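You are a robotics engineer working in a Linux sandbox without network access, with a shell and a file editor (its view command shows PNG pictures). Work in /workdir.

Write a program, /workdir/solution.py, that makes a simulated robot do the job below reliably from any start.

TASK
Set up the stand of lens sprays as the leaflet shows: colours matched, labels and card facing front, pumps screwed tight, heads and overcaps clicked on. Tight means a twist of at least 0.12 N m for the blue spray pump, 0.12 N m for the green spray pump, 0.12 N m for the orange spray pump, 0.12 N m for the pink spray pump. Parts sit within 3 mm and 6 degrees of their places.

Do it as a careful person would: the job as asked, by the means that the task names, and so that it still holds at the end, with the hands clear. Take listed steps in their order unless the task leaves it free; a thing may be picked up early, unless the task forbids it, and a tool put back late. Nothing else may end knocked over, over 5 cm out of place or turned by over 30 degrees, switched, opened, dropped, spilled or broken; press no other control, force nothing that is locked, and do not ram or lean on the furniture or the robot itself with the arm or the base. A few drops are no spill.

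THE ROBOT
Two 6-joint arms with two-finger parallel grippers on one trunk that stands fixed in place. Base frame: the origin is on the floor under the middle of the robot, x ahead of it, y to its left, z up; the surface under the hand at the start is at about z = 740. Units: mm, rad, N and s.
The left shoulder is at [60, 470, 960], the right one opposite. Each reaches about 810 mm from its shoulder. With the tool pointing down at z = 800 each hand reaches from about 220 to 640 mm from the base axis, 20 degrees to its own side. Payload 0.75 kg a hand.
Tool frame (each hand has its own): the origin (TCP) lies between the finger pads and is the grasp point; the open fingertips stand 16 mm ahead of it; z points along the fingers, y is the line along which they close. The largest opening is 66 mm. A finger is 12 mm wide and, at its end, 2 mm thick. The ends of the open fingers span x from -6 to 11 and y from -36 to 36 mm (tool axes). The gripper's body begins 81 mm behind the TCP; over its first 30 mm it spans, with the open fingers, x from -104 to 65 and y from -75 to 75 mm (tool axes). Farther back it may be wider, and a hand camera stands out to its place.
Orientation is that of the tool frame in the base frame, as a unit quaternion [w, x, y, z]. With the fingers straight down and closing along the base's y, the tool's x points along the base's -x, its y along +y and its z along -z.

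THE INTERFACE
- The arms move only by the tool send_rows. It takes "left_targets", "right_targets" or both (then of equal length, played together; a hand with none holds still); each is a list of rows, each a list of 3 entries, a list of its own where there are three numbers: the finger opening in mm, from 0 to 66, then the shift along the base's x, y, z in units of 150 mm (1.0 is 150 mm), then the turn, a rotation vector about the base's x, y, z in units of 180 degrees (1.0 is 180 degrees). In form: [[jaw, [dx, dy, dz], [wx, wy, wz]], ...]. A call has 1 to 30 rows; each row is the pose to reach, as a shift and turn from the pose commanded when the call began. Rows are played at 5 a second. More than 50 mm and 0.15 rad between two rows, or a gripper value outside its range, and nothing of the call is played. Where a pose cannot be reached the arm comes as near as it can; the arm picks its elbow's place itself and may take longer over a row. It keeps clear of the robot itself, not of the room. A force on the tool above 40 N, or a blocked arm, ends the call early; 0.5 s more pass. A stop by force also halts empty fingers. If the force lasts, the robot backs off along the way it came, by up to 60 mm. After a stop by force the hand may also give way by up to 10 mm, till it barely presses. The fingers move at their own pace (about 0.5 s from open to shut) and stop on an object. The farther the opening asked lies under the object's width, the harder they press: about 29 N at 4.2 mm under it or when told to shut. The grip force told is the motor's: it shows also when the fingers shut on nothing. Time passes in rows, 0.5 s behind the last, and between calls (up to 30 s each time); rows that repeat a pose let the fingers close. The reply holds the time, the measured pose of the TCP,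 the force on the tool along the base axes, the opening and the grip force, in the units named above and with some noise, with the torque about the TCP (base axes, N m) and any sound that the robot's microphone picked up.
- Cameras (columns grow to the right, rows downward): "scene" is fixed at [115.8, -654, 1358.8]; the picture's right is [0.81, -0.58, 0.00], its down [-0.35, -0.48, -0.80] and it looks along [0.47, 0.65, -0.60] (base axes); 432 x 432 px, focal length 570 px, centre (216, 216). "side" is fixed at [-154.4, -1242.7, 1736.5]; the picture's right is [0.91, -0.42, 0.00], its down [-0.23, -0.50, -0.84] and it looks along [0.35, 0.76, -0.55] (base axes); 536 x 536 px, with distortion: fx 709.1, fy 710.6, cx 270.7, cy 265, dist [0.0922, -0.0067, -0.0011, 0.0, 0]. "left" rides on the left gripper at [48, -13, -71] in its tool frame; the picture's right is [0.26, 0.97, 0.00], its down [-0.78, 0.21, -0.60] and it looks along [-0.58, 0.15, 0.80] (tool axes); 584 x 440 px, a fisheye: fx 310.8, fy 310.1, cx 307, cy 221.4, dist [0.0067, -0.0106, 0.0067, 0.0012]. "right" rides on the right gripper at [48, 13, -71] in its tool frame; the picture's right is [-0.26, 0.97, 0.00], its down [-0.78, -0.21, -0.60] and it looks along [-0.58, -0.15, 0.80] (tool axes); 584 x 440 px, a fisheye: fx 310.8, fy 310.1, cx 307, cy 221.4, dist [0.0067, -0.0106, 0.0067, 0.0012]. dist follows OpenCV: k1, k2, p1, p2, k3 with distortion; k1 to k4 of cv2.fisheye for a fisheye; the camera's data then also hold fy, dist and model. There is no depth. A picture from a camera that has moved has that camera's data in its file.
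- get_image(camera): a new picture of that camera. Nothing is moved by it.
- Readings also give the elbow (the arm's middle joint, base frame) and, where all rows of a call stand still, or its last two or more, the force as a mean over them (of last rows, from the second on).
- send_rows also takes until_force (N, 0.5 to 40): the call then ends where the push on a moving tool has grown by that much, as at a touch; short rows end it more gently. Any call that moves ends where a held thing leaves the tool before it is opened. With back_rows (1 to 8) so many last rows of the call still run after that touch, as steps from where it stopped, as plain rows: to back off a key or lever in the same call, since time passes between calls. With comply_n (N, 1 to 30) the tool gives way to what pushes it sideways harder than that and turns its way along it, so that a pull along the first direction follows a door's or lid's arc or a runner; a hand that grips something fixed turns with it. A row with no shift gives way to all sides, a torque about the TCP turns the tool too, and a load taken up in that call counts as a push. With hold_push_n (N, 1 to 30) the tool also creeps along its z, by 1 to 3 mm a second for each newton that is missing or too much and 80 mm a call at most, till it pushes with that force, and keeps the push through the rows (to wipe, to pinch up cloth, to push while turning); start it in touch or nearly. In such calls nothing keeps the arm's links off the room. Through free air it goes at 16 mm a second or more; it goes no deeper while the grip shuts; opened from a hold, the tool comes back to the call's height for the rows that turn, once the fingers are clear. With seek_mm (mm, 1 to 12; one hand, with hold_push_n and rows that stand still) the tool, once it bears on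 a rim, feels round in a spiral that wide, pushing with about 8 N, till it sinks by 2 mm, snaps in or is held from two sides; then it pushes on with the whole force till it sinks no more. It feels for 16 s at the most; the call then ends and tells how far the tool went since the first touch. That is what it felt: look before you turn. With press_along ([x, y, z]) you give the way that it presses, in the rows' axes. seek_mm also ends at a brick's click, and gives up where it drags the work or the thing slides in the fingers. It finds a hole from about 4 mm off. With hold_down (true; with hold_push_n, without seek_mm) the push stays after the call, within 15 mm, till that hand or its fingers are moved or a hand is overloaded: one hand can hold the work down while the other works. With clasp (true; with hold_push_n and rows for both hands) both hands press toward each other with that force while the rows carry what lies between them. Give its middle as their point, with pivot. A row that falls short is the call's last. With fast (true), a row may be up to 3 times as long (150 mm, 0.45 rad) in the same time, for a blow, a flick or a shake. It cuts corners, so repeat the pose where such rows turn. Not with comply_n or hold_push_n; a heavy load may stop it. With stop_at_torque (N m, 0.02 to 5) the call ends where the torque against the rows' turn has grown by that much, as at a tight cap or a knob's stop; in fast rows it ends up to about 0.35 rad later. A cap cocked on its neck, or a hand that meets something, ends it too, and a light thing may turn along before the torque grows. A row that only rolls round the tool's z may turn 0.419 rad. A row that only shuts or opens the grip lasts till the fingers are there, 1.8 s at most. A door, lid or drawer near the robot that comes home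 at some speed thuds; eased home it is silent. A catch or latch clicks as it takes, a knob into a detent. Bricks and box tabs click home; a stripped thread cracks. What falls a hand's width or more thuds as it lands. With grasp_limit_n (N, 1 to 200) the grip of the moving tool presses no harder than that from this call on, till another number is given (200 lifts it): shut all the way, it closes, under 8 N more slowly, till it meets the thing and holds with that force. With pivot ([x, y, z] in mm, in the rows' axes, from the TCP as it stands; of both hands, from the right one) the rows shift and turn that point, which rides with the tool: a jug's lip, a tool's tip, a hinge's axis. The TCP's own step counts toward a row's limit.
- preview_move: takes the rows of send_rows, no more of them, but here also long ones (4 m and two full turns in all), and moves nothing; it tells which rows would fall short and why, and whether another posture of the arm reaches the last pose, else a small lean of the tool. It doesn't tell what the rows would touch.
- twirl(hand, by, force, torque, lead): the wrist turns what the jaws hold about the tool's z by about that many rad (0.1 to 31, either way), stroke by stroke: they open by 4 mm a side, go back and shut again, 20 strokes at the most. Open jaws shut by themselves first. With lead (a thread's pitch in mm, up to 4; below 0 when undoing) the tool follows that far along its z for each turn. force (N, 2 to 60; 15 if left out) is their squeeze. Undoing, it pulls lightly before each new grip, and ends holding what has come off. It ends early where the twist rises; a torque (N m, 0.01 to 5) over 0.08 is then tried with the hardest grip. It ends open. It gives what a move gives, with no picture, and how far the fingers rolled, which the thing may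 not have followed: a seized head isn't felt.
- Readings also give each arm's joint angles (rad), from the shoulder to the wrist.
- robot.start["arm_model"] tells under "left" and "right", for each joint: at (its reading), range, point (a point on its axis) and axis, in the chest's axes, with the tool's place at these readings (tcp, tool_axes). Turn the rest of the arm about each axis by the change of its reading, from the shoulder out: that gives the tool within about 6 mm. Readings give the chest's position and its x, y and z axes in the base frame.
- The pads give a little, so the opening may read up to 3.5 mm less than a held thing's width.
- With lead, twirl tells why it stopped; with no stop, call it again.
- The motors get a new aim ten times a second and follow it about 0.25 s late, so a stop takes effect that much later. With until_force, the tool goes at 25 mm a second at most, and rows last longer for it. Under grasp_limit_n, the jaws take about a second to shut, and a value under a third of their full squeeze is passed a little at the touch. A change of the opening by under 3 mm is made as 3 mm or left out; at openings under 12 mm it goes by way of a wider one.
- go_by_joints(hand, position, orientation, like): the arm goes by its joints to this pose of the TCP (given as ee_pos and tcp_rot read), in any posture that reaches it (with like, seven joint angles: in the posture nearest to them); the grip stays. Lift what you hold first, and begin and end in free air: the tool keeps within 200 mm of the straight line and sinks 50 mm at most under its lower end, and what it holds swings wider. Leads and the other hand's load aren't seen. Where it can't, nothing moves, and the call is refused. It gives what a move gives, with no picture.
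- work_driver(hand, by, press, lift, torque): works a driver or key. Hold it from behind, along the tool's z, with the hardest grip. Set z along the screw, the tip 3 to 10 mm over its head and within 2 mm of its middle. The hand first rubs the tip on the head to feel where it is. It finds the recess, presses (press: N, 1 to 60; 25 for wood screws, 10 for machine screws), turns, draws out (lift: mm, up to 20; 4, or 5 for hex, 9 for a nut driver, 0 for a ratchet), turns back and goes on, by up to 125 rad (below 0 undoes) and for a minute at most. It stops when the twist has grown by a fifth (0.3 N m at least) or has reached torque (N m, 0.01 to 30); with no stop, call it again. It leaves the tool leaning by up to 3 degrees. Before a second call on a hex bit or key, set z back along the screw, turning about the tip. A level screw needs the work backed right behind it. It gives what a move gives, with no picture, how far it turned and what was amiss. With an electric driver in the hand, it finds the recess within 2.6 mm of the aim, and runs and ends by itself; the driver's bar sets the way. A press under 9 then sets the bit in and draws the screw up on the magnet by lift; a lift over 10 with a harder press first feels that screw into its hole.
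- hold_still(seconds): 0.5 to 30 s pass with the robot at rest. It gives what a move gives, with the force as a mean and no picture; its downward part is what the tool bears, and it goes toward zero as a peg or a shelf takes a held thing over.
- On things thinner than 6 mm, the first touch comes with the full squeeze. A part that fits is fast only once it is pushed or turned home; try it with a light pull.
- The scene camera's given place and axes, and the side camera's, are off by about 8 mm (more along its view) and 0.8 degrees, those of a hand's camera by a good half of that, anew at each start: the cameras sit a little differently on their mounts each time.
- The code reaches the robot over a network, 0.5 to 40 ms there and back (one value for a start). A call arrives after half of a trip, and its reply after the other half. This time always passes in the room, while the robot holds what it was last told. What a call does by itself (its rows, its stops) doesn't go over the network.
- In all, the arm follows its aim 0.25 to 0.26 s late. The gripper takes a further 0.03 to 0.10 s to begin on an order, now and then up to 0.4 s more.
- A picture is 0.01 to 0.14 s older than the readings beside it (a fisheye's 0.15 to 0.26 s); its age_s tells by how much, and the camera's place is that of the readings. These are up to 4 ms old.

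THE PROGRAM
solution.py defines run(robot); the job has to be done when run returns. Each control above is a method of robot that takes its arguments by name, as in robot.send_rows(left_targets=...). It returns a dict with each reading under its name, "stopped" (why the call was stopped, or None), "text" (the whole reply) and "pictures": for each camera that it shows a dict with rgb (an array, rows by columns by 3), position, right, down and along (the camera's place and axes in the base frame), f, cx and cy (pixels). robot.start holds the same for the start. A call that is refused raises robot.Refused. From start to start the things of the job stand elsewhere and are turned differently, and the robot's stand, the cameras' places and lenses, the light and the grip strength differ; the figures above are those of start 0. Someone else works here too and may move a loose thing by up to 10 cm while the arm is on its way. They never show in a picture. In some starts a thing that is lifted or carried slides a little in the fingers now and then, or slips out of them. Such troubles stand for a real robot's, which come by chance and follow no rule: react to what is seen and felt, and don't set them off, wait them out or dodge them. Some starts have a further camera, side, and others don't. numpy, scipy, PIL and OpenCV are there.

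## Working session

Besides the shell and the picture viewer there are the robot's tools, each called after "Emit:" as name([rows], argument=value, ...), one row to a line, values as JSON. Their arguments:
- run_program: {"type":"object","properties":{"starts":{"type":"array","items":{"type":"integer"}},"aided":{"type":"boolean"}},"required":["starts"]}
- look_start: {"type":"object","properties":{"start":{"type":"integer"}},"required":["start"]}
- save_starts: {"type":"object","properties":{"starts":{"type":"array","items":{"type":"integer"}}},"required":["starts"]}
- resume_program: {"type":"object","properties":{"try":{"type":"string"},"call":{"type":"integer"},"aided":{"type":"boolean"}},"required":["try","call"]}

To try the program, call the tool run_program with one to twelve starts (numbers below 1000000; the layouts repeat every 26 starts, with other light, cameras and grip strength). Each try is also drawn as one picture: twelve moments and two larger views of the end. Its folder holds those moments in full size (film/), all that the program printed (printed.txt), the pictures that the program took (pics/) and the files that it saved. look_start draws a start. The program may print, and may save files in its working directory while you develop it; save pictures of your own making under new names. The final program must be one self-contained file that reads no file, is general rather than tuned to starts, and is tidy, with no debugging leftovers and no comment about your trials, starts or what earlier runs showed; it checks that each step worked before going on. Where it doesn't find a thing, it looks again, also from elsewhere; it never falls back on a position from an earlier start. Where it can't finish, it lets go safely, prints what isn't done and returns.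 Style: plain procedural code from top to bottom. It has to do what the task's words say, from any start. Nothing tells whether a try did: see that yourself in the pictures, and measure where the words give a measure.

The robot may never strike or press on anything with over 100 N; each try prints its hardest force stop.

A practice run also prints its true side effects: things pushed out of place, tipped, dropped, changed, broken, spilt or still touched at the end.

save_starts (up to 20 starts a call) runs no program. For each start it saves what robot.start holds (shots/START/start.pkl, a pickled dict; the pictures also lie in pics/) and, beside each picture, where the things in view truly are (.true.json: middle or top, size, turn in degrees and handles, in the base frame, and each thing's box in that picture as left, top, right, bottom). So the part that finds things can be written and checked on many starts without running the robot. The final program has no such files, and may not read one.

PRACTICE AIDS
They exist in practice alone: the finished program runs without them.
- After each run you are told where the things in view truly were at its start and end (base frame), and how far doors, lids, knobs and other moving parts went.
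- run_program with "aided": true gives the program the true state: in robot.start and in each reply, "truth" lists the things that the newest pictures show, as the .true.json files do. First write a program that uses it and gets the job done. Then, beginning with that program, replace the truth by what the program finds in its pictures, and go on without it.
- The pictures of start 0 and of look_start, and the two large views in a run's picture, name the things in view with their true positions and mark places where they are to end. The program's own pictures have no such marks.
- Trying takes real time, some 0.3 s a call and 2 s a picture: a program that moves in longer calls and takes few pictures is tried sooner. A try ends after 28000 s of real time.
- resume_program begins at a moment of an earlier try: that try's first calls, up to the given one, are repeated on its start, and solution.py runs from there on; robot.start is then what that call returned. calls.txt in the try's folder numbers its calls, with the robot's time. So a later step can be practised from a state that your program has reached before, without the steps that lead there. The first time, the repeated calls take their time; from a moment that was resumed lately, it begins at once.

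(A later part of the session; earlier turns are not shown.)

View /tmp/m.png

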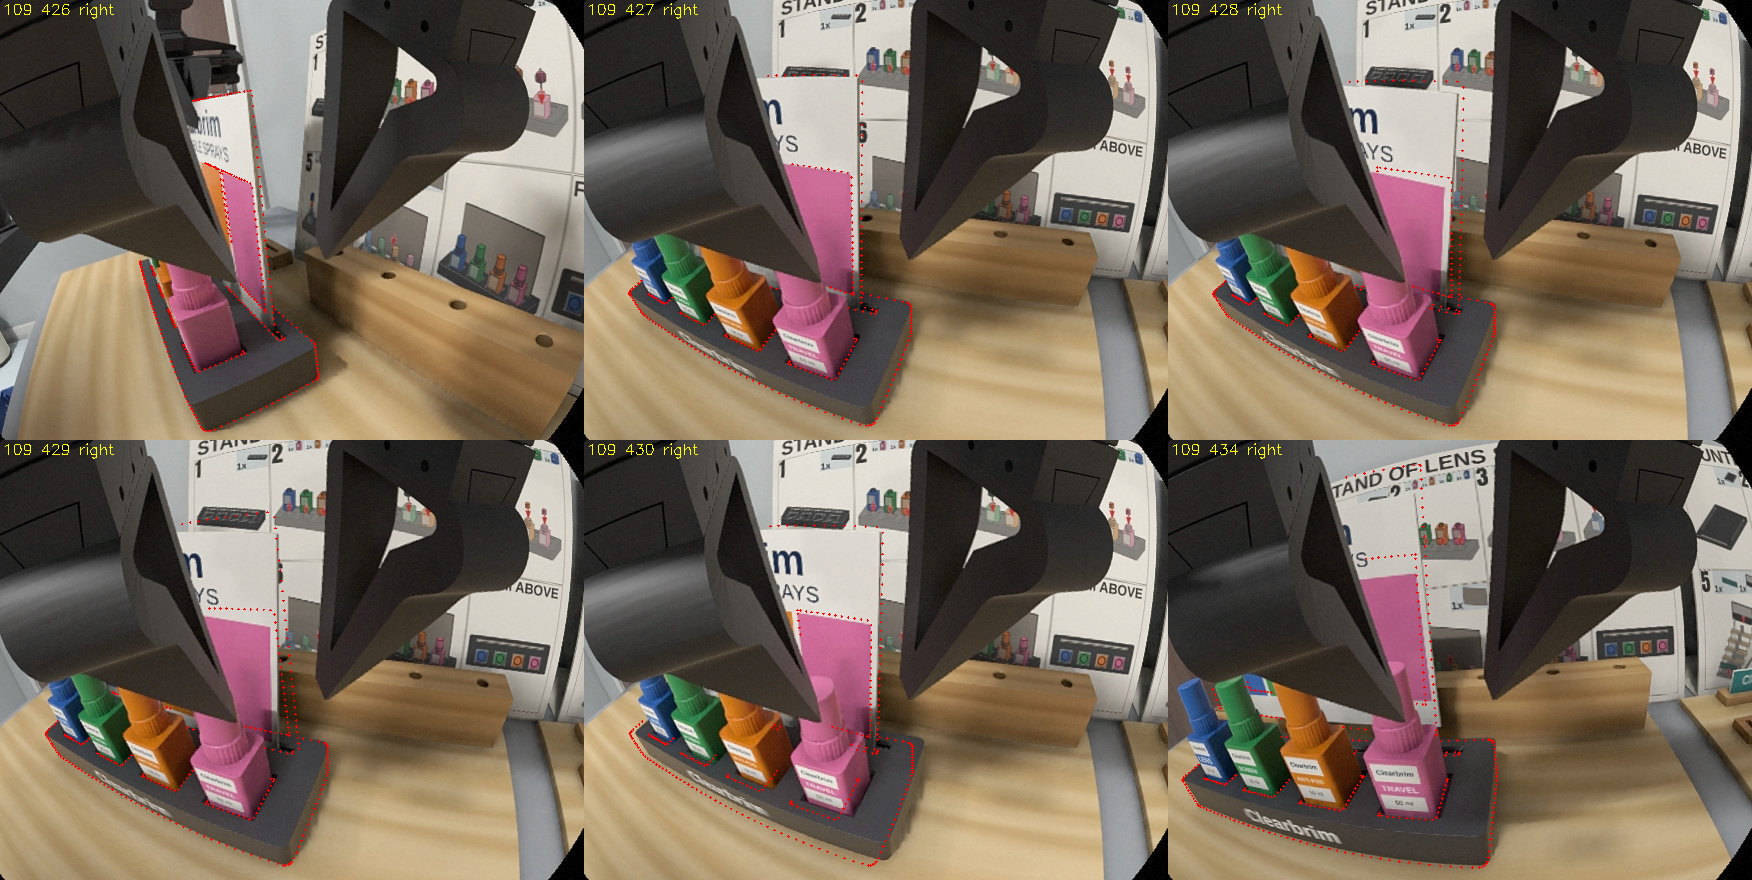

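```bash
cd /workdir && cat mk.sh && wc -l src/*.py && cat src/j_job.py src/k_run.py
```

```text
#!/bin/bash
cd /workdir; cat src/[a-y]_*.py dev/dbg.py dev/common.py "$@" > solution.py; python3 -m py_compile solution.py
python3 dev/dups.py
   139 src/a_arm.py
   225 src/b_move.py
   169 src/c_cam.py
   140 src/d_shape.py
   151 src/e_see.py
   153 src/f_plan.py
   153 src/g_grasp.py
   347 src/h_find.py
   446 src/i_ops.py
   383 src/j_job.py
    58 src/k_run.py
  2364 total


# ---------------------------------------------------------------- the steps of the leaflet

TWIST, THREAD_LENGTH, THREAD_PITCH = 0.12, 6.0, 2.0
CARD_TILT, CARD_ENDS = 5.5 * DEG, np.array([[0, -110, 0], [0, 110, 0]])
FACE_ON, EDGE_ON = (-1, 0.3, 0.6), (-0.4, 1, 0.3)


def seated(base, seat):
    """The pose at a seat on a base, facing the way that the stand faces."""
    return pose(apply(base["pose"], seat), the("stand")["pose"][:3, :3])


def misplacement(thing, seat, hand):
    """Looks how far a thing that was let go lies off its seat: the shift, and the turn about the upright."""
    views, back, base = [look(hand)], backed_off(tool_pose(hand), 1.2), thing["base"]
    if is_free(hand, back):
        slide(hand, back, jaw=max(STATE["jaw"][hand], 30), rest=1)
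        views.append(look(hand))
    places = (seat, thing["seat"][:3, 3])
    for _ in range(2):
        trials = []
        for place in places:
            seat_on(thing, base, inverse(base["pose"]) @ seated(base, place))
            trials.append((fit_resting(thing, views, 1.5, 2.5) * (0.85 if trials else 1), inverse(base["pose"]) @ thing["pose"]))
        quality, found = max(trials, key=lambda trial: trial[0])
        seat_on(thing, base, found)
        if quality > SEEN[thing["kind"]]:
            break
        fit_resting(the("stand"), views, 10)
    else:
        raise Failed(f"the {name_of(thing)} is not seen in its place")
    if thing["kind"] == "bottle":
        if mark_shown(thing, LABEL, views, thing["pose"]) < 0.5:
            orient(thing, views + view_of(middle_of(thing)[None], [thing], toward=FRONT + 0.6 * UP, away=200))
        seat_on(thing, base, inverse(base["pose"]) @ thing["pose"])
    miss = inverse(seated(base, seat)) @ thing["pose"]
    note("RESULT", name_of(thing), miss[:3, 3], rotvec(miss[:3, :3])[2] / DEG, np.array([trial[0] for trial in trials]))
    return miss[:3, 3], rotvec(miss[:3, :3])[2]


def stand_bottle(bottle):
    stand, seat = the("stand"), POCKETS[bottle["colour"]]
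    pick_up(bottle, [seated(stand, seat)])
    insert(bottle, stand, seat, stand["pose"][:3, :3])
    shift, yaw = misplacement(bottle, seat, let_go(bottle, stand))
    if norm(shift) > 5 or abs(yaw) > 10 * DEG:
        raise Failed("it does not sit in its pocket with the label to the front")
    seat_on(bottle, stand, pose(seat))


def drop_in(pump, bottle):
    """Sets a pump loosely on a bottle's neck."""
    goals, loose = turned(seated(bottle, SEATS["pump"]), 15), SEATS["pump"] + THREAD_LENGTH * UP
    pump["turns"] = 0.0
    pick_up(pump, goals)
    insert(pump, bottle, SEATS["pump"], best_goal(pump, goals, 80)[:3, :3])
    if norm(misplacement(pump, loose, let_go(pump, bottle))[0]) > 5:
        raise Failed("it does not sit on the neck")


def screwing_arc(pump):
    """The hand, and its grasps along the best stroke round a pump's collar."""
    best = (-np.inf, None, None)
    for hand in HANDS:
        for pitch in (35, 45, 55, 65):
            rots = aimed(np.arange(165, -166, -15) * DEG, pitch * DEG)
            grasps = pose(10.5 * UP - rots @ (PAD + (0, 0, 10)), rots)
            tools = moved(grasps, pump["pose"][:3, 3])
            cost = posture_cost(hand, tools, "head")
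            cost[clearance(hand, moved(tools, -6 * UP), 36, (pump,), alone=True) < 0] = np.inf
            for count in (9, 7, 5, 4):
                merits = 0.75 * count - np.lib.stride_tricks.sliding_window_view(cost, count).max(1)
                if merits.max() > best[0]:
                    best = (merits.max(), hand, grasps[merits.argmax():][:count])
    if best[1] is None:
        raise Failed("neither hand can turn it")
    return best[1:]


def stroke(hand, pump, grasps, force, free=None, limit=np.inf):
    """Turns the fingers round a pump, open or shut with a force, and goes back.

    Given the twists of a free stroke, it goes piece by piece, returns the twists read beyond
    those, and ends where three in a row pass a limit.
    """
    middle, twists = pump["pose"][:3, 3], []
    path = solve_joints(hand, moved(grasps[1:], middle))
    if force:
        grip(hand, force)
    for piece in [path] if free is None else path[:, None]:
        drive(hand, piece, force=-2 * UP * bool(force), point=middle, pace=12, rest=1)
        twists += [0.0] * len(piece) if free is None else [STATE["reading"][hand + "_ft_torque"][2] - free[len(twists)]]
        if len(twists) > 2 and np.mean(twists[-3:]) > limit:
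            break
    drive(hand, [joints(hand)])
    set_jaw(hand, 36)
    drive(hand, solve_joints(hand, moved(grasps[len(twists)::-1], middle + 2 * UP)), pace=25)
    learn_bias(hand)
    return twists


def screw_tight(pump, bottle):
    """Turns a pump down its thread stroke by stroke, till a firm grip meets well over the twist asked for."""
    hand, grasps = screwing_arc(pump)
    note("ARC", hand, len(grasps), np.arctan2(grasps[0, 1, 2], grasps[0, 0, 2]) / DEG, np.arcsin(-grasps[0, 2, 2]) / DEG)
    park(OTHER[hand])
    follow_thread(pump, bottle)
    close_in(hand, pump, inverse(pump["pose"]) @ moved(grasps[0], pump["pose"][:3, 3]), 36)
    follow_thread(pump, bottle)
    free, force, tight, most = stroke(hand, pump, grasps, 0, np.zeros(len(grasps))), 14, False, pump["turns"] + 6
    while pump["turns"] < most and not tight:
        follow_thread(pump, bottle)
        if fit_resting(bottle, [look(hand)], 1.0, 0.4) < 0.12:
            raise Failed("it is not seen between the fingers")
        descend(hand, moved(grasps[0], pump["pose"][:3, 3]), PAD + (0, 0, 10), within=0.8)
        limit, near = TWIST if force == 14 else 1.5 * TWIST, (pump["turns"] + 0.6) * THREAD_PITCH > THREAD_LENGTH
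        twists = stroke(hand, pump, grasps, force, free if near else None, limit)
        pump["turns"] += len(twists) / 24
        note("STROKE", pump["turns"], force, np.array(twists))
        tight = force > 14 and np.mean(twists[-3:]) > limit
        if np.mean(twists[-3:]) > TWIST or (pump["turns"] - 1) * THREAD_PITCH > THREAD_LENGTH:
            force = min(force + 6, 38)
    withdraw(hand, 36)
    if not tight:
        raise Failed("it does not get tight")
    misplacement(pump, SEATS["pump"], hand)
    seat_on(pump, bottle, pose(SEATS["pump"]))


def follow_thread(pump, bottle):
    seat_on(pump, bottle, pose(SEATS["pump"] + max(THREAD_LENGTH - pump["turns"] * THREAD_PITCH, 0) * UP))


def fit_pump(pump):
    bottle = the("bottle", pump["colour"])
    if pump.get("base") and not pump["sure"]:
        inspect(pump)
    if not pump.get("base"):
        drop_in(pump, bottle)
    mark("screw_" + pump["colour"])
    screw_tight(pump, bottle)


def press_top(thing):
    """Leans on the top of a head or an overcap with shut fingertips; returns the hand and the force reached."""
    rots = aimed(*lattice(np.arange(-180, 180, 15), [45, 55, 65]).T * DEG)
    top = apply(thing["pose"], 2 * SHAPES[thing["kind"]][0]["middle"])
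    tools = pose(top - rots @ FINGERTIP, rots)
    costs = np.array([np.where(clearance(hand, tools, 30, (thing,), alone=True) > 3, posture_cost(hand, tools, "cap"), np.inf)
                      + norm(solve_joints(hand, tools) - joints(hand)) for hand in HANDS])
    if not np.isfinite(costs.min()):
        raise Failed("neither hand can press it")
    number, k = np.unravel_index(costs.argmin(), costs.shape)
    hand = HANDS[number]
    note("TOP", hand, np.arctan2(rots[k, 1, 2], rots[k, 0, 2]) / DEG, np.arcsin(-rots[k, 2, 2]) / DEG)
    park(OTHER[hand])
    close_in(hand, thing, inverse(thing["pose"]) @ tools[k], 0)
    force = press(hand, 32)
    withdraw(hand, 0)
    return hand, force


def click_on(thing):
    """Sets a head or an overcap on its pump and presses it till it snaps home."""
    pump, seat = the("pump", thing["colour"]), SEATS[thing["kind"]]
    if thing.get("base") and not thing["sure"] and not STATE["snaps"]:
        inspect(thing)
    if not STATE["snaps"] and (not thing.get("base") or thing["seat"][2, 3] > seat[2] + 13):
        goals = turned(seated(pump, seat), 15)
        pick_up(thing, goals)
        mark("held_" + name_of(thing).replace(" ", "_"))
        insert(thing, pump, seat, best_goal(thing, goals, 45)[:3, :3])
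        shift = misplacement(thing, seat, let_go(thing, pump))[0]
        if not STATE["snaps"] and (norm(shift[:2]) > 5 or shift[2] > 13):
            raise Failed("it does not sit on its pump")
    firm = 0
    for _ in range(3):
        if not STATE["snaps"] and firm < 2:
            seat_on(thing, pump, pose(seat + np.clip(thing["seat"][2, 3] - seat[2], 1, 6) * UP))
            hand, force = press_top(thing)
            firm += misplacement(thing, seat, hand)[0][2] < 2 and force > 27
    note("SNAPPED", STATE["snaps"], firm)
    if not STATE["snaps"] and firm < 2:
        raise Failed("it does not click on")
    seat_on(thing, pump, pose(seat))


def hold_card(card, goal, hands):
    """Has one of some hands hold the card so that it reaches a goal; if need be, they pass it on."""
    between = pose((420, 0, MAT_TOP + 145), the("stand")["pose"][:3, :3])
    goal = between if goal is None else goal
    for takes in range(5):
        hand = card.get("hand")
        if hand in hands:
            tools = np.array([tool_for(card, goal, up) for up in (0, 40, 80)])
            stretched = solve_joints(hand, tools)[:, 2].min() < 0.5 and OTHER[hand] in hands and takes < 2
            if joint_room(hand, tools[:2]).min() > -0.06 and not stretched:
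                return
        if hand:
            park(OTHER[hand])
            travel(hand, tool_for(card, between), pace=20)
        elif not card["sure"]:
            find_card(card)
            card["sure"] = True
        plan = (plan_move(card, [moved(goal, 50 * UP)] + [between] * (not hand), hands=hands, makeshift=4)
                or plan_move(card, [goal], hands=hands) or plan_move(card, [between]))
        if plan is None:
            break
        note("PLAN card", STATE["dbg"])
        take(card, plan)
        mark("card_" + card["hand"])
    raise Failed("no way is found to move it")


def fit_over_groove(card, base, views, wide, high):
    """Measures the held card and the base under it in pictures from two sides."""
    return min(fit_resting(base, views, wide, high), max(fit_held(card, views) for _ in range(3)))


def fit_corner(card, corner, view, slot=None):
    """Measures the held card in a picture; a corner's distance stays as it was, or is given by the slot that it is in."""
    known = apply(place_of(card), corner)
    sight = unit(known - view["eye"][:3, 3])
    if fit_held(card, [view]) < 0.2:
        raise Failed("it is not seen in the hand")
    way = sight * (1, 1, 0)
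    if slot is not None and abs(sight @ slot[:3, 0]) > 0.25:
        known, way = apply(slot, corner), slot[:3, 0]
    shift = (known - apply(place_of(card), corner)) @ way / (sight @ way) * sight
    card["pose"] = moved(card["pose"], shift @ tool_pose(card["hand"])[:3, :3])


def corner_miss(card, goal, corner, inside=False):
    """Looks how far a corner of the held card, over a groove or inside it, is from its goal along the stand's axes."""
    fit_corner(card, corner, look(OTHER[card["hand"]]), goal if inside else None)
    miss = (apply(place_of(card), corner) - apply(goal, corner)) @ the("stand")["pose"][:3, :3]
    note("  corner", miss, rotvec(place_of(card)[:3, :3] @ goal[:3, :3].T) / DEG)
    return miss


def heights_in_slot(card, corner):
    """Looks where the slot is, and how high over its floor are the corner that is in it and the other one."""
    view, stand = look(OTHER[card["hand"]]), the("stand")
    fit_resting(stand, [view], 2.5, 0.5)
    slot = stand["pose"] @ pose(SLOT)
    fit_corner(card, corner, view, slot)
    heights = apply(inverse(slot) @ place_of(card), [corner, -corner])[:, 2]
    note(" LEVEL", (apply(inverse(slot) @ place_of(card), corner) - corner).round(), round(heights[1]))
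    if heights[0] > 19:
        raise Failed("its corner has left the slot")
    return slot, heights


def swing_corner(card, corner, across, drop):
    """One small step by waist and shoulder alone, which takes a corner of the card across and down."""
    slopes = jacobian(card["hand"], joints(card["hand"]), apply(place_of(card), corner))[:3, :2]
    change = np.linalg.solve(np.array([the("stand")["pose"][:3, 0], -UP]) @ slopes, (across, drop))
    nudge(card["hand"], np.pad(change, (0, 4)), drop)


def watch_corner(card, base, place, corner, toward):
    """A list of one picture of a groove's end and the card over it."""
    points = apply(base["pose"] @ place, [corner + 20 * UP, 0.8 * corner + 100 * UP])
    return watch(OTHER[card["hand"]], points, [card, base], (), np.multiply(toward, (1, np.sign(corner[1]), 1)), 200)


def find_groove(card, tilted, corner, depth, sweep):
    """Lowers a corner of the card onto a groove and sweeps it across; tells whether it drops in."""
    asides = list(sweep * np.array([0, 0, 1, 2, 1, 0, -1, -2]))
    for up in (21, 17, 13):
        slide(card["hand"], tool_for(card, tilted, depth + up), pace=4)
    for _ in range(22):
        across, _, height = corner_miss(card, tilted, corner) - depth * UP
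        if height < -3:
            return abs(across) < 4.5
        asides = asides[int(height < 1):]
        if not asides:
            break
        astray = asides[0] - across
        drop = 1.5 if height < 1 else np.clip(height + (-3 if abs(astray) > 0.7 else 1), 0, 3)
        swing_corner(card, corner, np.clip(0.8 * astray, -3, 3), drop)
    return False


def sink_corner(card, tilted, corner, depth, lowest):
    """Lowers a corner that has dropped into a groove to a height; tells whether it is well inside."""
    note(" SINK")
    height = (apply(place_of(card), corner) - apply(tilted, corner))[2]
    for _ in range(7):
        swing_corner(card, corner, 0, np.clip(height - lowest, 1, 3.5))
        height = corner_miss(card, tilted, corner, True)[2]
        if height < lowest + 1.5:
            break
    return height < depth - 6


def dip_corner(card, base, place, depth, lowest, hands):
    """Sinks the tilted card's far corner to a height in a groove, a little short of its end; returns that corner."""
    hold_card(card, base["pose"] @ place, hands)
    hand, far = card["hand"], SIDE[card["hand"]]
    corner = np.array([0, 110 * far, 0])
    slanted = place @ pose(corner - (0, 10 * far, 0), turn(0, -CARD_TILT * far)) @ pose(-corner)
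    park(OTHER[hand])
    travel(hand, tool_for(card, base["pose"] @ slanted, depth + 25), pace=20)
    for sweep in (0.8, -1.0, 1.3):
        views = watch_corner(card, base, place, corner, FACE_ON) + watch_corner(card, base, place, corner, EDGE_ON)
        if fit_over_groove(card, base, views, 4, 2.5) < 0.2:
            raise Failed("it is not seen over the groove")
        fit_resting(base, views[-1:], 0.7, 0.5)
        mark("card_over")
        tilted = base["pose"] @ slanted
        if find_groove(card, tilted, corner, depth, sweep) and sink_corner(card, tilted, corner, depth, lowest):
            return corner
        lift(hand, 20)
    raise Failed("its corner does not find the groove")


def leave_card(card, goal):
    """Lets the card go and looks how high its two ends rest over a goal."""
    watcher = OTHER[let_go(card)]
    quality = fit_card(card, [look(watcher)], [card["pose"], goal])
    heights = apply(inverse(goal) @ card["pose"], CARD_ENDS)[:, 2]
    note("MISS card", quality, heights, rotvec(card["pose"][:3, :3]) / DEG)
    if quality < 0.2:
        raise Failed("it is not seen in the groove")
    return heights


def card_to_slot(card):
    """With one corner in the slot, the card is slid to that end, levelled and let down."""
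    stand = the("stand")
    corner = dip_corner(card, stand, pose(SLOT), 20, 9, HANDS)
    hand = card["hand"]
    views = [look(OTHER[hand])] + watch_corner(card, stand, pose(SLOT), corner, FACE_ON)
    fit_over_groove(card, stand, views, 1.5, 1)
    slot, heights = stand["pose"] @ pose(SLOT), [8]
    note(" ENDS", apply(inverse(slot) @ place_of(card), corner) - corner, apply(inverse(slot) @ place_of(card), -corner)[2])
    for push in (3, 5, 7, 9):
        for tilt in (CARD_TILT, 0):
            place = pose(corner + push * unit(corner), turn(0, -tilt * SIDE[hand])) @ pose(-corner)
            drive(hand, line_to(hand, tool_for(card, slot @ place, np.clip(heights[0], 3, 8)), 2), pace=2)
            slot, heights = heights_in_slot(card, corner)
        if heights[1] < 16:
            break
    else:
        raise Failed("its other corner does not find the slot")
    for height in (0, -3):
        aside = (place_of(card) - slot)[:3, 3] * (1, 1, 0)
        drive(hand, line_to(hand, tool_for(card, moved(slot, aside), height), 2), pace=2)
        slot, heights = heights_in_slot(card, corner)
        if heights.max() < 4:
            break
    if leave_card(card, slot).max() > 5:
        raise Failed("it does not sit down in the slot")


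def card_to_holder(card):
    """The holder's groove is no longer than the card, so the card's left end is left resting on its rim."""
    place = pose(GROOVE, turn(1, -2 * DEG))
    dip_corner(card, the("holder"), place, 17, 3, ["left"])
    if leave_card(card, the("holder")["pose"] @ place).min() > 10:
        raise Failed("it does not sit down in the holder")


def is_behind_card(thing):
    x, y, _ = apply(inverse(the("holder")["pose"]), middle_of(thing)) - GROOVE
    return x > 0 and abs(y) < 170


def bring_forward(bottle):
    """The right hand holds the card out of the way while the left one sets a bottle down in the open."""
    hold_card(the("card"), None, ["right"])
    park("left")
    park("right")
    inspect(bottle)
    plan = plan_move(bottle, way_stations(bottle))
    if plan is None:
        raise Failed("no way is found to take it from behind the card")
    note("PLAN", name_of(bottle), STATE["dbg"])
    take(bottle, plan)
    set_down(bottle, plan["goal"])


# ---------------------------------------------------------------- the job

STEPS = (("bottle", stand_bottle), ("pump", fit_pump), ("head", click_on), ("cap", click_on))


def set_up(parts, done):
    card, colours = the("card"), ONLY(parts)
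    for kind, step in STEPS:
        for _ in range(3):
            for thing in sorted((parts[kind, colour] for colour in colours), key=is_behind_card):
                if name_of(thing) in done:
                    continue
                mark(kind + "_" + thing["colour"])
                if kind == "bottle" and is_behind_card(thing):
                    attempt(bring_forward, thing, 3)
                    mark("brought")
                    if card.get("hand") and not attempt(card_to_holder, card, 3):
                        attempt(card_to_slot, card, 3)
                    mark("returned")
                if attempt(step, thing):
                    done.append(name_of(thing))
        colours = [colour for colour in colours if f"{colour} {kind}" in done]
        if STOP == kind:
            return
    mark("card")
    if attempt(card_to_slot, card, 8):
        done.append("card")


def give_up(load):
    """Lowers a thing that could not be put anywhere till it bears, and lets it go."""
    hand = load["hand"]
    height = apply(place_of(load), outer_points(load))[:, 2].min() - MAT_TOP + 12
    descend(hand, moved(tool_pose(hand), -height * UP), FINGERTIP, height + 5)
    let_go(load)


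def job(robot, parts=None, done=None):
    done = done or []
    try:
        if parts is None:
            take_over(robot)
            parts = find_all(survey())
        STATE["parts"], STATE["done"] = parts, done
        set_up(parts, done)
    except Failed as trouble:
        print(trouble)
    for hand in HANDS:
        try:
            if load_of(hand):
                give_up(load_of(hand))
            park(hand)
        except Failed as trouble:
            print(trouble)
    left = [name for name in [f"{colour} {kind}" for kind, _ in STEPS for colour in COLOURS] + ["card"] if name not in done]
    print("Not done: " + ", ".join(left) if left else "The stand is set up.")
```

```bash
cd /workdir && cat src/i_ops.py
```

```text
# ---------------------------------------------------------------- taking and setting down

GRIP = {"bottle": 20, "pump": 20, "head": 200, "cap": 200, "card": 200}
TIPS = {"bottle": (0.35, 0.7, 1.05), "pump": (0.35, 0.7), "head": (0.3,), "cap": (0.35,), "card": (0.15, 0.3)}
# narrow places on a thing's way down: its height over the seat there, the height on the thing of the
# part that has to enter, the height to go on to, and how low and how near the middle it is once through
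GATES = {"bottle": [(20, 0, -5, 5, 4)], "pump": [(62, -50, 15, 57, 7), (12, 0, -1, 9, 3.5)],
         "head": [(6.9, 0, -2, 5.6, 3.4)], "cap": [(22.2, 0, 8, 14, 5)]}


def fit_resting(thing, views, wide=4.0, high=1.5):
    """Measures where a thing rests; what it sits on is measured first, with all things on it at their seats."""
    if thing.get("base"):
        fit_resting(thing["base"], views, *((1.0, 0.7) if thing["base"].get("base") else (3.0, 2.0)))
    elif thing["kind"] == "stand":
        thing["pose"] = moved(thing["pose"], 0.3 * (the("mat")["pose"] - thing["pose"])[2, 3] * UP)
        for rider in riders(thing):
            rider["pose"] = rider["base"]["pose"] @ rider["seat"]
    b = thing["pose"]
    lean, yaw = 0.02 * (thing["kind"] == "card"), (0.04 if thing["kind"] in HOLDS else 0.006) * wide * has_heading(thing)
    quality = fit(thing, views, [wide, wide, high, lean, lean, yaw], max(2 * wide, 3))
    note("rest fit", name_of(thing), quality, thing["pose"][:3, 3] - b[:3, 3], rotvec(thing["pose"][:3, :3] @ b[:3, :3].T)[2] / DEG)
    return quality


def has_slipped_out(thing):
    return opening(thing["hand"]) < thing["width"] - max(1.2, 0.2 * thing["width"])


def fit_held(thing, views):
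    """Measures how a thing sits in the fingers, which it may have slid, rolled or tipped in."""
    if has_slipped_out(thing):
        raise Failed(f"the {name_of(thing)} has slipped out")
    begin, pad, is_card = thing["pose"], PAD + (0, 0, 8), thing["kind"] == "card"
    swivel = 0.07 * (thing["kind"] in ("head", "bottle") and thing["width"] < 20)
    near, far = ([1.5, 0.4, 1.5, 0.02, 0.05, 0.02], 4), ([4, 0.4, 4, 0.02, 0.2, 0.02], 10)
    if is_card:
        near, far = ([1.5, 1.5, 1.5, 0.012, 0.015, 0.012], 4), ([8, 3, 8, 0.03, 0.08, 0.03], 22)
    rolled = [begin @ pose(rot=turn(2, side * angle)) for angle in (0.25, 0.5, 0.8) for side in (1, -1) if swivel]
    tipped = [begin @ pose(7 * UP)] + [pose(pad, turn(1, side * angle)) @ pose(-pad) @ begin for angle in TIPS[thing["kind"]] for side in (1, -1)]
    # where to start, how to search, by how much the result has to be better, and the quality that makes the trial needless
    starts = [(begin, far, 0.12, 0.5)] + [(frame, near, 0.12, 0.46) for frame in rolled]
    starts += [(frame, far, 0.12, 0.46) if is_card else (frame, far, 0.2, 0.3) for frame in tipped]
    trials = [(fit(thing, views, *near, swivel), 0.0, thing["pose"])]
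    for frame, search, margin, enough in starts:
        if max(trial[0] - trial[1] for trial in trials) < enough:
            thing["pose"] = frame
            trials.append((fit(thing, views, *search, swivel), margin, thing["pose"]))
    quality, _, thing["pose"] = max(trials, key=lambda trial: trial[0] - trial[1])
    note("held fit", name_of(thing), np.array([trial[0] for trial in trials]), thing["pose"][:3, 3] - begin[:3, 3], rotvec(thing["pose"][:3, :3] @ begin[:3, :3].T) / DEG)
    return quality


def grip(hand, force):
    play(hand, [], jaw=0, rest=7, grasp_limit_n=force)
    return opening(hand)


def is_free(hand, tool, jaw=None, margin=8.0):
    return joint_room(hand, tool) > 0 and clearance(hand, tool[None], jaw)[0] > margin


def close_in(hand, thing, grasp, jaw):
    """Brings the open fingers round a thing, and measures its place on the way."""
    begin, views, is_card = place_of(thing), [], thing["kind"] == "card"
    tool = begin @ grasp
    if is_card:
        stops = [moved(backed_off(tool, 2), -aside * begin[:3, 0]) for aside in (80, 40)] + [backed_off(tool, 1.2)]
    else:
        stops = [backed_off(tool, 2.5), backed_off(tool, 1.2)]
    for stop in [stop for stop in stops if is_free(hand, stop, jaw, 3)] or [backed_off(tool)]:
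        travel(hand, moved(stop, (place_of(thing) - begin)[:3, 3]), jaw=jaw)
        views.append(look(hand))
        quality = (fit_held if thing.get("hand") else fit_resting)(thing, views if is_card else views[-1:])
        if quality < 0.18:
            raise Failed(f"the {name_of(thing)} is not where it was")
    slide(hand, moved(backed_off(place_of(thing) @ grasp, 0.3), 8 * UP), pace=12, rest=1)
    if not is_card and fit_resting(thing, [views[-1], look(hand)], 2) < 0.6 * quality:
        raise Failed(f"the {name_of(thing)} is no longer where it was")
    slide(hand, moved(place_of(thing) @ grasp, 4 * UP), pace=6)
    descend(hand, place_of(thing) @ grasp, PAD + (0, 0, 10), within=0.8)


def take(thing, plan):
    """Grips a thing as planned; from the other hand, if that one holds it."""
    hand, kind, giver, askew = plan["hand"], thing["kind"], thing.get("hand"), plan["askew"]
    if not giver:
        park(OTHER[hand])
    close_in(hand, thing, plan["take"], plan["width"] + (32 if askew else 26 if kind == "card" else 12))
    in_hand, home = inverse(tool_pose(hand)) @ place_of(thing), place_of(thing)
    if askew and not is_upright(thing):
        lever = home[:3, 2] * np.clip(3 * (plan["spot"] - SHAPES[kind][0]["middle"])[2], -28, 28)
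        drive(hand, line_to(hand, moved(tool_pose(hand), np.sin(askew) * np.cross(UP, turn(2, askew) @ lever)), 3), pace=3)
    width = grip(hand, 12 if askew and kind == "card" else GRIP[kind])
    note("width", width, STATE["reading"][hand + "_gripper_force"])
    if not max(plan["width"] - 4, 1) < width < plan["width"] + 2.5 + (45 if kind == "card" else 12) * abs(askew):
        raise Failed(f"the fingers did not close on the {name_of(thing)}")
    thing.update(pose=in_hand, hand=hand, base=None, home=home, error=np.zeros(3), ready=False, width=min(width, plan["width"] - 1))
    centre_in_hand(thing, plan)
    if giver:
        withdraw(giver, 30)
    elif kind == "card":
        lift_card(thing, askew)
    else:
        lift(hand, LIFT[kind])
        fit_held(thing, [look(hand)])


def lift_card(card, askew):
    """Lifts the card out of its groove till it lies flat between the fingers; if it jams, it is let down again."""
    hand, begin = card["hand"], tool_pose(card["hand"])
    try:
        lift(hand, LIFT["card"], -5 * SIDE[hand] * bool(askew) * card["home"][:3, 1])
        while opening(hand) > 5 and (place_of(card) - card["home"])[2, 3] < 70:
            lift(hand, 20)
    except Failed:
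        drive(hand, line_to(hand, begin, 3), pace=3)
        let_go(card)
        card.update(pose=card["home"], sure=False)
        raise
    if askew:
        grip(hand, GRIP["card"])
        note("width", opening(hand))
        fit_held(card, watch(OTHER[hand], apply(place_of(card), [60 * UP, 150 * UP]), [card], toward=FRONT + 0.5 * UP, away=270))


def centre_in_hand(thing, plan):
    """The closing fingers centre a thing between them and square it to their faces."""
    nominal, now = inverse(plan["grasp"]), thing["pose"]
    contact = apply(plan["grasp"], PAD + (0, 0, 8))
    rot = turn(1, rotvec(now[:3, :3] @ nominal[:3, :3].T)[1]) @ nominal[:3, :3]
    thing["pose"] = pose(apply(now, contact) * (1, 0, 1) + (0, PAD[1], 0) - rot @ contact, rot)


def withdraw(hand, jaw):
    """Opens the fingers and backs off as far as there is room."""
    set_jaw(hand, jaw)
    for tool in [backed_off(tool_pose(hand), share) for share in (1.3, 1, 0.6)] + [moved(tool_pose(hand), 25 * UP)]:
        if joint_room(hand, tool) > -0.05:
            return slide(hand, tool, pace=8, rest=1)


def make_room(hand):
    """Parks the other hand, if it is empty and can get away."""
    try:
        if not load_of(OTHER[hand]):
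            park(OTHER[hand])
    except Failed as trouble:
        print(trouble)


def let_go(thing, base=None):
    hand = thing["hand"]
    if base:
        make_room(hand)
    drive(hand, [joints(hand)], pace=4)
    thing.update(pose=place_of(thing), hand=None)
    if base:
        seat_on(thing, base, inverse(base["pose"]) @ thing["pose"])
    withdraw(hand, thing["width"] + (22 if thing["kind"] == "card" else 12))
    return hand


def tool_for(thing, goal, height=0.0):
    return moved(goal @ inverse(thing["pose"]), height * UP)


def best_goal(thing, goals, height=20.0):
    """Of several goals for a held thing, the one that its hand reaches best; a head faces as nearly to the front as it can."""
    hand, tools = thing["hand"], tool_for(thing, np.reshape(goals, (-1, 4, 4)))
    room = np.minimum(joint_room(hand, tools), joint_room(hand, moved(tools, height * UP)))
    gap = np.full(len(tools), -np.inf)
    if (room > -0.08).any():
        gap[room > -0.08] = clearance(hand, tools[room > -0.08], opening(hand) + 10, loaded=False, alone=True)
    if not (gap > -2).any():
        raise Failed(f"the {name_of(thing)} cannot be brought to its place as it is held")
    reach, facing = solve_joints(hand, tools)[:, 2], np.array(goals)[:, 0, 0] * (thing["kind"] == "head")
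    return goals[np.argmax(np.minimum(gap, 4) + 8 * np.minimum(room, 0.3) + 3 * np.minimum(reach, 1.2) + 60 * facing * (room > 0))]


def set_down(thing, goal, depth=0.0):
    """Sets a held thing down on the mat, or into a hole of some depth."""
    hand = thing["hand"]
    make_room(hand)
    travel(hand, tool_for(thing, goal, depth + 22))
    fit_held(thing, [look(hand)])
    slide(hand, tool_for(thing, goal, depth + 9), pace=6)
    descend(hand, tool_for(thing, goal), apply(thing["pose"], -depth * UP), depth or 4, -6, 3, 0.6 if depth else 2)
    let_go(thing)
    thing["pose"] = pose(thing["pose"][:3, 3], goal[:3, :3])
    if fit_resting(thing, [look(hand)], 3, 2) < 0.2:
        thing["sure"] = False


def line_up(thing, base, seat, rot, height):
    """Brings a held thing right over its seat on a base, as the hand's camera sees both."""
    hand = thing["hand"]
    above = tool_for(thing, pose(apply(base["pose"], seat), rot), height + 15)
    back = moved(above, 6 * UP - 28 * unit(above[:3, 2] * (1, 1, 0)))
    travel(hand, back if is_free(hand, back, margin=3) else moved(above, 10 * UP))
    views = [look(hand)]
    fit_held(thing, views)
    fit_resting(base, views, *((1, 1) if base.get("base") else (3, 2)))
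    goal = best_goal(thing, [pose(apply(base["pose"], seat), rot)], height)
    slide(hand, tool_for(thing, goal, height + 15), pace=10, rest=1)
    return goal


def stand_by(thing, base, point, sinking):
    """Brings the free hand's camera to the side of a held thing; tells whether it sees a point from there."""
    hand, watcher = thing["hand"], OTHER[thing["hand"]]
    tool = tool_pose(hand)
    across = tool[:3, 1] * np.sign(tool[:3, 1] @ (shoulder(watcher) - point))
    return not load_of(watcher) and watch(watcher, np.array([point, point + 10 * UP]), [thing, base],
                                          [{"eye": tool @ STATE["lens"][hand]["mount"]}], across + 0.5 * UP, 130, sinking) != []


def look_from_side(thing, base, seat, tip, sight):
    """Measures with the other hand's camera by how much the holding hand's camera errs, mostly along its line of sight."""
    side, poses = look(OTHER[thing["hand"]]), [(other, other["pose"]) for other in STATE["things"].values()]
    point, place, in_stand = apply(place_of(thing), tip), apply(base["pose"], seat), not base.get("base")
    base_quality = fit_resting(base, [side], *((5, 2.5) if in_stand else (1, 1)))
    common, held, trials = apply(base["pose"], seat) - place, thing["pose"], []
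    for guess in [common + thing["error"]] + [0 * UP] * in_stand:
        thing["pose"] = moved(held, guess @ tool_pose(thing["hand"])[:3, :3])
        trials.append((fit(thing, [side], [2, 2, 2, 0.015, 0.015, 0.015], 6), apply(place_of(thing), tip) - point - common))
    (quality, shift), other_sight = max(trials, key=lambda trial: trial[0]), unit(point - side["eye"][:3, 3])
    for other, frame in poses:
        other["pose"] = frame
    if min(quality, base_quality) > 0.28:
        own = (0.5 if in_stand else 0.05) * np.eye(3) + 16 * np.outer(sight, sight)
        thing["error"] = own @ np.linalg.solve(own + 0.5 * np.eye(3) + 16 * np.outer(other_sight, other_sight), shift)
    note("  side", min(quality, base_quality), shift, "angle", np.arccos(sight @ other_sight) / DEG, "error", thing["error"])
    if in_stand and norm(thing["error"]) > 3.5:
        put(base, moved(base["pose"], -thing["error"]))
        thing["error"] = np.zeros(3)


def seen_goal(thing, base, seat, rot, tip, watched):
    """A held thing's goal as the cameras show it."""
    view = look(thing["hand"])
    if fit_held(thing, [view]) < 0.17:
        raise Failed(f"the {name_of(thing)} is not seen in the hand")
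    if fit_resting(base, [view], *((1, 1) if base.get("base") else (2, 2))) < 0.15 and best_views(base, [view]):
        raise Failed(f"the {name_of(base)} is not where it was")
    if watched:
        look_from_side(thing, base, seat, tip, unit(apply(place_of(thing), tip) - view["eye"][:3, 3]))
    return pose(apply(base["pose"], seat) - thing["error"], rot)


def press(hand, limit, rigid=np.inf):
    """Leans down with the fingertips by steps of a few newtons till a snap is heard, and eases off.

    It ends at a limit of force, or at a lower one on a thing that does not yield.
    """
    begin = apply(tool_pose(hand), FINGERTIP)
    for _ in range(16):
        force, gone = np.array(STATE["reading"][hand + "_wrist_force"]), apply(tool_pose(hand), FINGERTIP) - begin
        if STATE["snaps"] or force[2] > (limit if gone[2] < -0.8 else min(limit, rigid)) or norm(force) > 35 or norm(gone) > 12:
            break
        push = jacobian(hand, joints(hand), begin)[:3].T @ (-(3.5 if norm(force) < 27 else 1.8) * UP) / STIFFNESS
        play(hand, [STATE["aim"][hand] + push], pace=3, rest=2)
        note("   press", apply(tool_pose(hand), FINGERTIP) - begin, STATE["reading"][hand + "_mean force"])
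    drive(hand, [joints(hand)], pace=6)
    return force[2]


def pass_gate(thing, base, seat, goal, gate, watched, aside):
    """Centres a held thing just over a gate and lowers it; returns its goal and whether it got through."""
    hand, (entry, tip, lowest, passed, near) = thing["hand"], gate
    for _ in range(5):
        descend(hand, tool_for(thing, moved(goal, aside)), apply(thing["pose"], tip * UP), entry, entry + 3.5)
        goal = seen_goal(thing, base, seat, goal[:3, :3], tip * UP, watched)
        miss = miss_at(hand, tool_for(thing, moved(goal, aside)), apply(thing["pose"], tip * UP), entry)
        note("  MISS", name_of(thing), miss[:2], (place_of(thing) - goal)[2, 3], miss[3:] / DEG)
        over = (place_of(thing) - goal)[2, 3] - entry
        if norm(miss[3:]) > 3.5 * DEG or norm(miss[:2]) > (2.5 if -1.5 < over < 1 else 5):
            lift(hand, 9)
            slide(hand, tool_for(thing, best_goal(thing, [goal], entry), entry + 12), pace=8)
        elif norm(miss[:2]) < 1.5 or over < -1:
            break
    for rubbed in (False, True):
        height = descend(hand, tool_for(thing, moved(goal, aside)), apply(thing["pose"], tip * UP), entry, lowest, min(entry / 3, 4))
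        if STATE["snaps"]:
            return goal, True
        if height > lowest + 1 or thing["kind"] in ("head", "cap"):
            goal = seen_goal(thing, base, seat, goal[:3, :3], tip * UP, watched)
        miss = (place_of(thing) - goal)[:3, 3]
        note("  DOWN", name_of(thing), miss, STATE["reading"][hand + "_wrist_force"])
        inside = miss[2] < passed and norm(miss[:2]) < (near if miss[2] < passed - 1.4 else near / 2)
        if inside and (thing["kind"] != "head" or takes_stem(thing, base, goal, watched)):
            return goal, True
        if not rubbed and not tip and miss[2] > entry - 5:
            if not rub(hand, tool_for(thing, goal), thing["pose"][:3, 3]) and thing["kind"] in ("bottle", "pump"):
                break
    return goal, False


def takes_stem(head, pump, goal, watched):
    """Presses a held head; tells whether it snaps on or is at least well down the stem."""
    press(head["hand"], 24, 14.5)
    if STATE["snaps"]:
        return True
    miss = (place_of(head) - seen_goal(head, pump, SEATS["head"], goal[:3, :3], 0 * UP, watched))[:3, 3]
    note("PRESSED", name_of(head), miss)
    return miss[2] < 3.6 and norm(miss[:2]) < 2


def insert(thing, base, seat, rot):
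    """Lowers a held thing through its gates to a seat on a base; where it bears on a rim, it is lifted and tried anew."""
    hand, gates = thing["hand"], GATES[thing["kind"]]
    goal = line_up(thing, base, seat, rot, gates[0][0])
    watched = stand_by(thing, base, goal[:3, 3] + gates[-1][0] * UP, gates[0][0] + 15)
    note("WATCHED", watched)
    goal = seen_goal(thing, base, seat, goal[:3, :3], gates[0][1] * UP, watched)
    ahead = unit(tool_pose(hand)[:3, 2] * (1, 1, 0))
    for gate in gates:
        for along, across in ((0, 0), (0, 0), (1, 0), (-1, 0), (0, 1), (0, -1)):
            goal, through = pass_gate(thing, base, seat, goal, gate, watched, along * ahead + across * np.cross(UP, ahead))
            if through or not draw_out(thing, gate[0] + 8 - (place_of(thing) - goal)[2, 3]):
                break
            slide(hand, tool_for(thing, goal, gate[0] + 11), pace=6)
        else:
            raise Failed(f"the {name_of(thing)} does not go into its place")


def pick_up(thing, goals):
    """Takes a thing in a grasp that suits one of its goals; where none does, it is set down on the way."""
    for stops in range(6):
        if thing.get("hand") and thing["ready"]:
            return
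        if not thing["sure"]:
            inspect(thing)
        stations, fallen = way_stations(thing), thing["kind"] == "head" and not is_upright(thing)
        if not thing["sure"]:
            plan = plan_move(thing, [frame for frame in stations if norm(rotvec(frame[:3, :3] @ thing["pose"][:3, :3].T)) > 1])
        elif fallen:
            plan, thing["sure"] = plan_move(thing, [frame for frame in stations if frame[2, 2] > 0.9], stations), False
        else:
            plan = plan_move(thing, goals, stations, makeshift=(6 if stops else 16) * (thing["kind"] == "head"))
        if plan is None:
            raise Failed(f"no way is found to move the {name_of(thing)}")
        note("PLAN", name_of(thing), STATE["dbg"])
        take(thing, plan)
        thing["ready"] = plan["last"] and thing["sure"]
        if not thing["ready"]:
            set_down(thing, plan["goal"])
    raise Failed(f"the {name_of(thing)} could not be taken the right way round")


# ---------------------------------------------------------------- mishaps

def base_under(load):
    """The bottle or the pump on which a held part belongs, if the part is right over it."""
    base = STATE["things"].get(("bottle" if load["kind"] == "pump" else "pump", load["colour"]))
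    if load["kind"] in SEATS and base and (np.abs(place_of(load)[:3, 3] - apply(base["pose"], SEATS[load["kind"]])) < (10, 10, 24)).all():
        return base
    return None


def has_come_along(bottle, shift, view):
    """Whether a picture shows a bottle shifted rather than at rest."""
    rest, qualities = bottle["pose"], []
    for frame in (moved(rest, shift), rest):
        put(bottle, frame)
        qualities.append(fit(bottle, [view], [1, 1, 1, 0.02, 0.02, 0.02], 3))
    put(bottle, rest)
    note("ALONG", np.array(qualities), shift)
    return qualities[0] > qualities[1] + 0.08


def draw_out(load, height):
    """Lifts a held thing and tells whether it came free; if its bottle comes along, both are let down again."""
    hand, begin, engaged = load["hand"], place_of(load), base_under(load)
    if not STATE["snaps"]:
        lift(hand, 12 if engaged else max(height, 6))
    shift = (place_of(load) - begin)[:3, 3]
    if STATE["snaps"] or (engaged and has_come_along(the("bottle", load["colour"]), shift, look(hand))):
        drive(hand, line_to(hand, tool_for(load, begin), 3), pace=3)
        return False
    if height > shift[2] + 5:
        lift(hand, height - shift[2])
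    return True


def put_aside(load):
    """Sets a held thing down where it can be taken anew: a pump in its rack, anything else on the mat."""
    if load["kind"] == "pump" and load["home"][2, 2] > 0.9:
        return set_down(load, best_goal(load, turned(load["home"], 15), LIFT["pump"]), 50)
    rot = place_of(load)[:3, :3]
    try:
        goal = best_goal(load, [moved(station, up * UP) for station in way_stations(load) for up in (0, 4)])
    except Failed:
        goal = best_goal(load, [resting(load["kind"], spot + 10 * UP, turn(2, yaw * DEG) @ rot)
                                for spot in free_spots(load) for yaw in range(0, 360, 30)])
    set_down(load, goal)


def recover(keep):
    """Frees the hands after a mishap; the card stays held, and if asked, so does a part that is held right."""
    for hand in sorted(HANDS, key=lambda hand: load_of(hand) is None):
        load = load_of(hand)
        if load and has_slipped_out(load):
            base = base_under(load)
            load.update(pose=place_of(load), hand=None, sure=False)
            set_jaw(hand, load["width"] + 12)
            if base:
                seat_on(load, base, pose(SEATS[load["kind"]] + 3 * UP))
            elif load["kind"] != "card":
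                load["pose"] = moved(load["pose"], (MAT_TOP + 15 - middle_of(load)[2]) * UP)
                STATE["things"].pop((load["kind"], load["colour"]))
        elif load:
            points, base = apply(place_of(load), outer_points(load)), base_under(load)
            height = next((up for up in range(0, 100, 8) if gaps(points + up * UP, 0, (load,)).min() > 5), 0)
            if height and not draw_out(load, height + 6):
                let_go(load, base)
        if not load_of(hand) and clearance(hand, tool_pose(hand)[None], alone=True)[0] < 10:
            withdraw(hand, max(opening(hand) + 12, STATE["jaw"][hand]))
    for load in filter(None, map(load_of, HANDS)):
        if load["kind"] != "card" and not (keep and load["ready"]):
            put_aside(load)
    check_stand()


def attempt(step, thing, tries=4):
    """Does a step on a thing, if need be several times; tells whether it worked."""
    STATE["snaps"], worked = thing.get("snaps", 0), False
    for left in range(tries)[::-1]:
        try:
            step(thing)
            worked = True
            break
        except Failed as trouble:
            print(f"{name_of(thing)}: {trouble}")
            note("TROUBLE", step.__name__, BASE[0] + len(TEXTS))
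        for _ in range(3):
            try:
                recover(left % 2 == 1)
                break
            except Failed as trouble:
                print(f"while freeing the hands: {trouble}")
        thing["sure"] = bool(thing.get("hand"))
    thing["snaps"], STATE["snaps"] = STATE["snaps"], 0
    return worked
```

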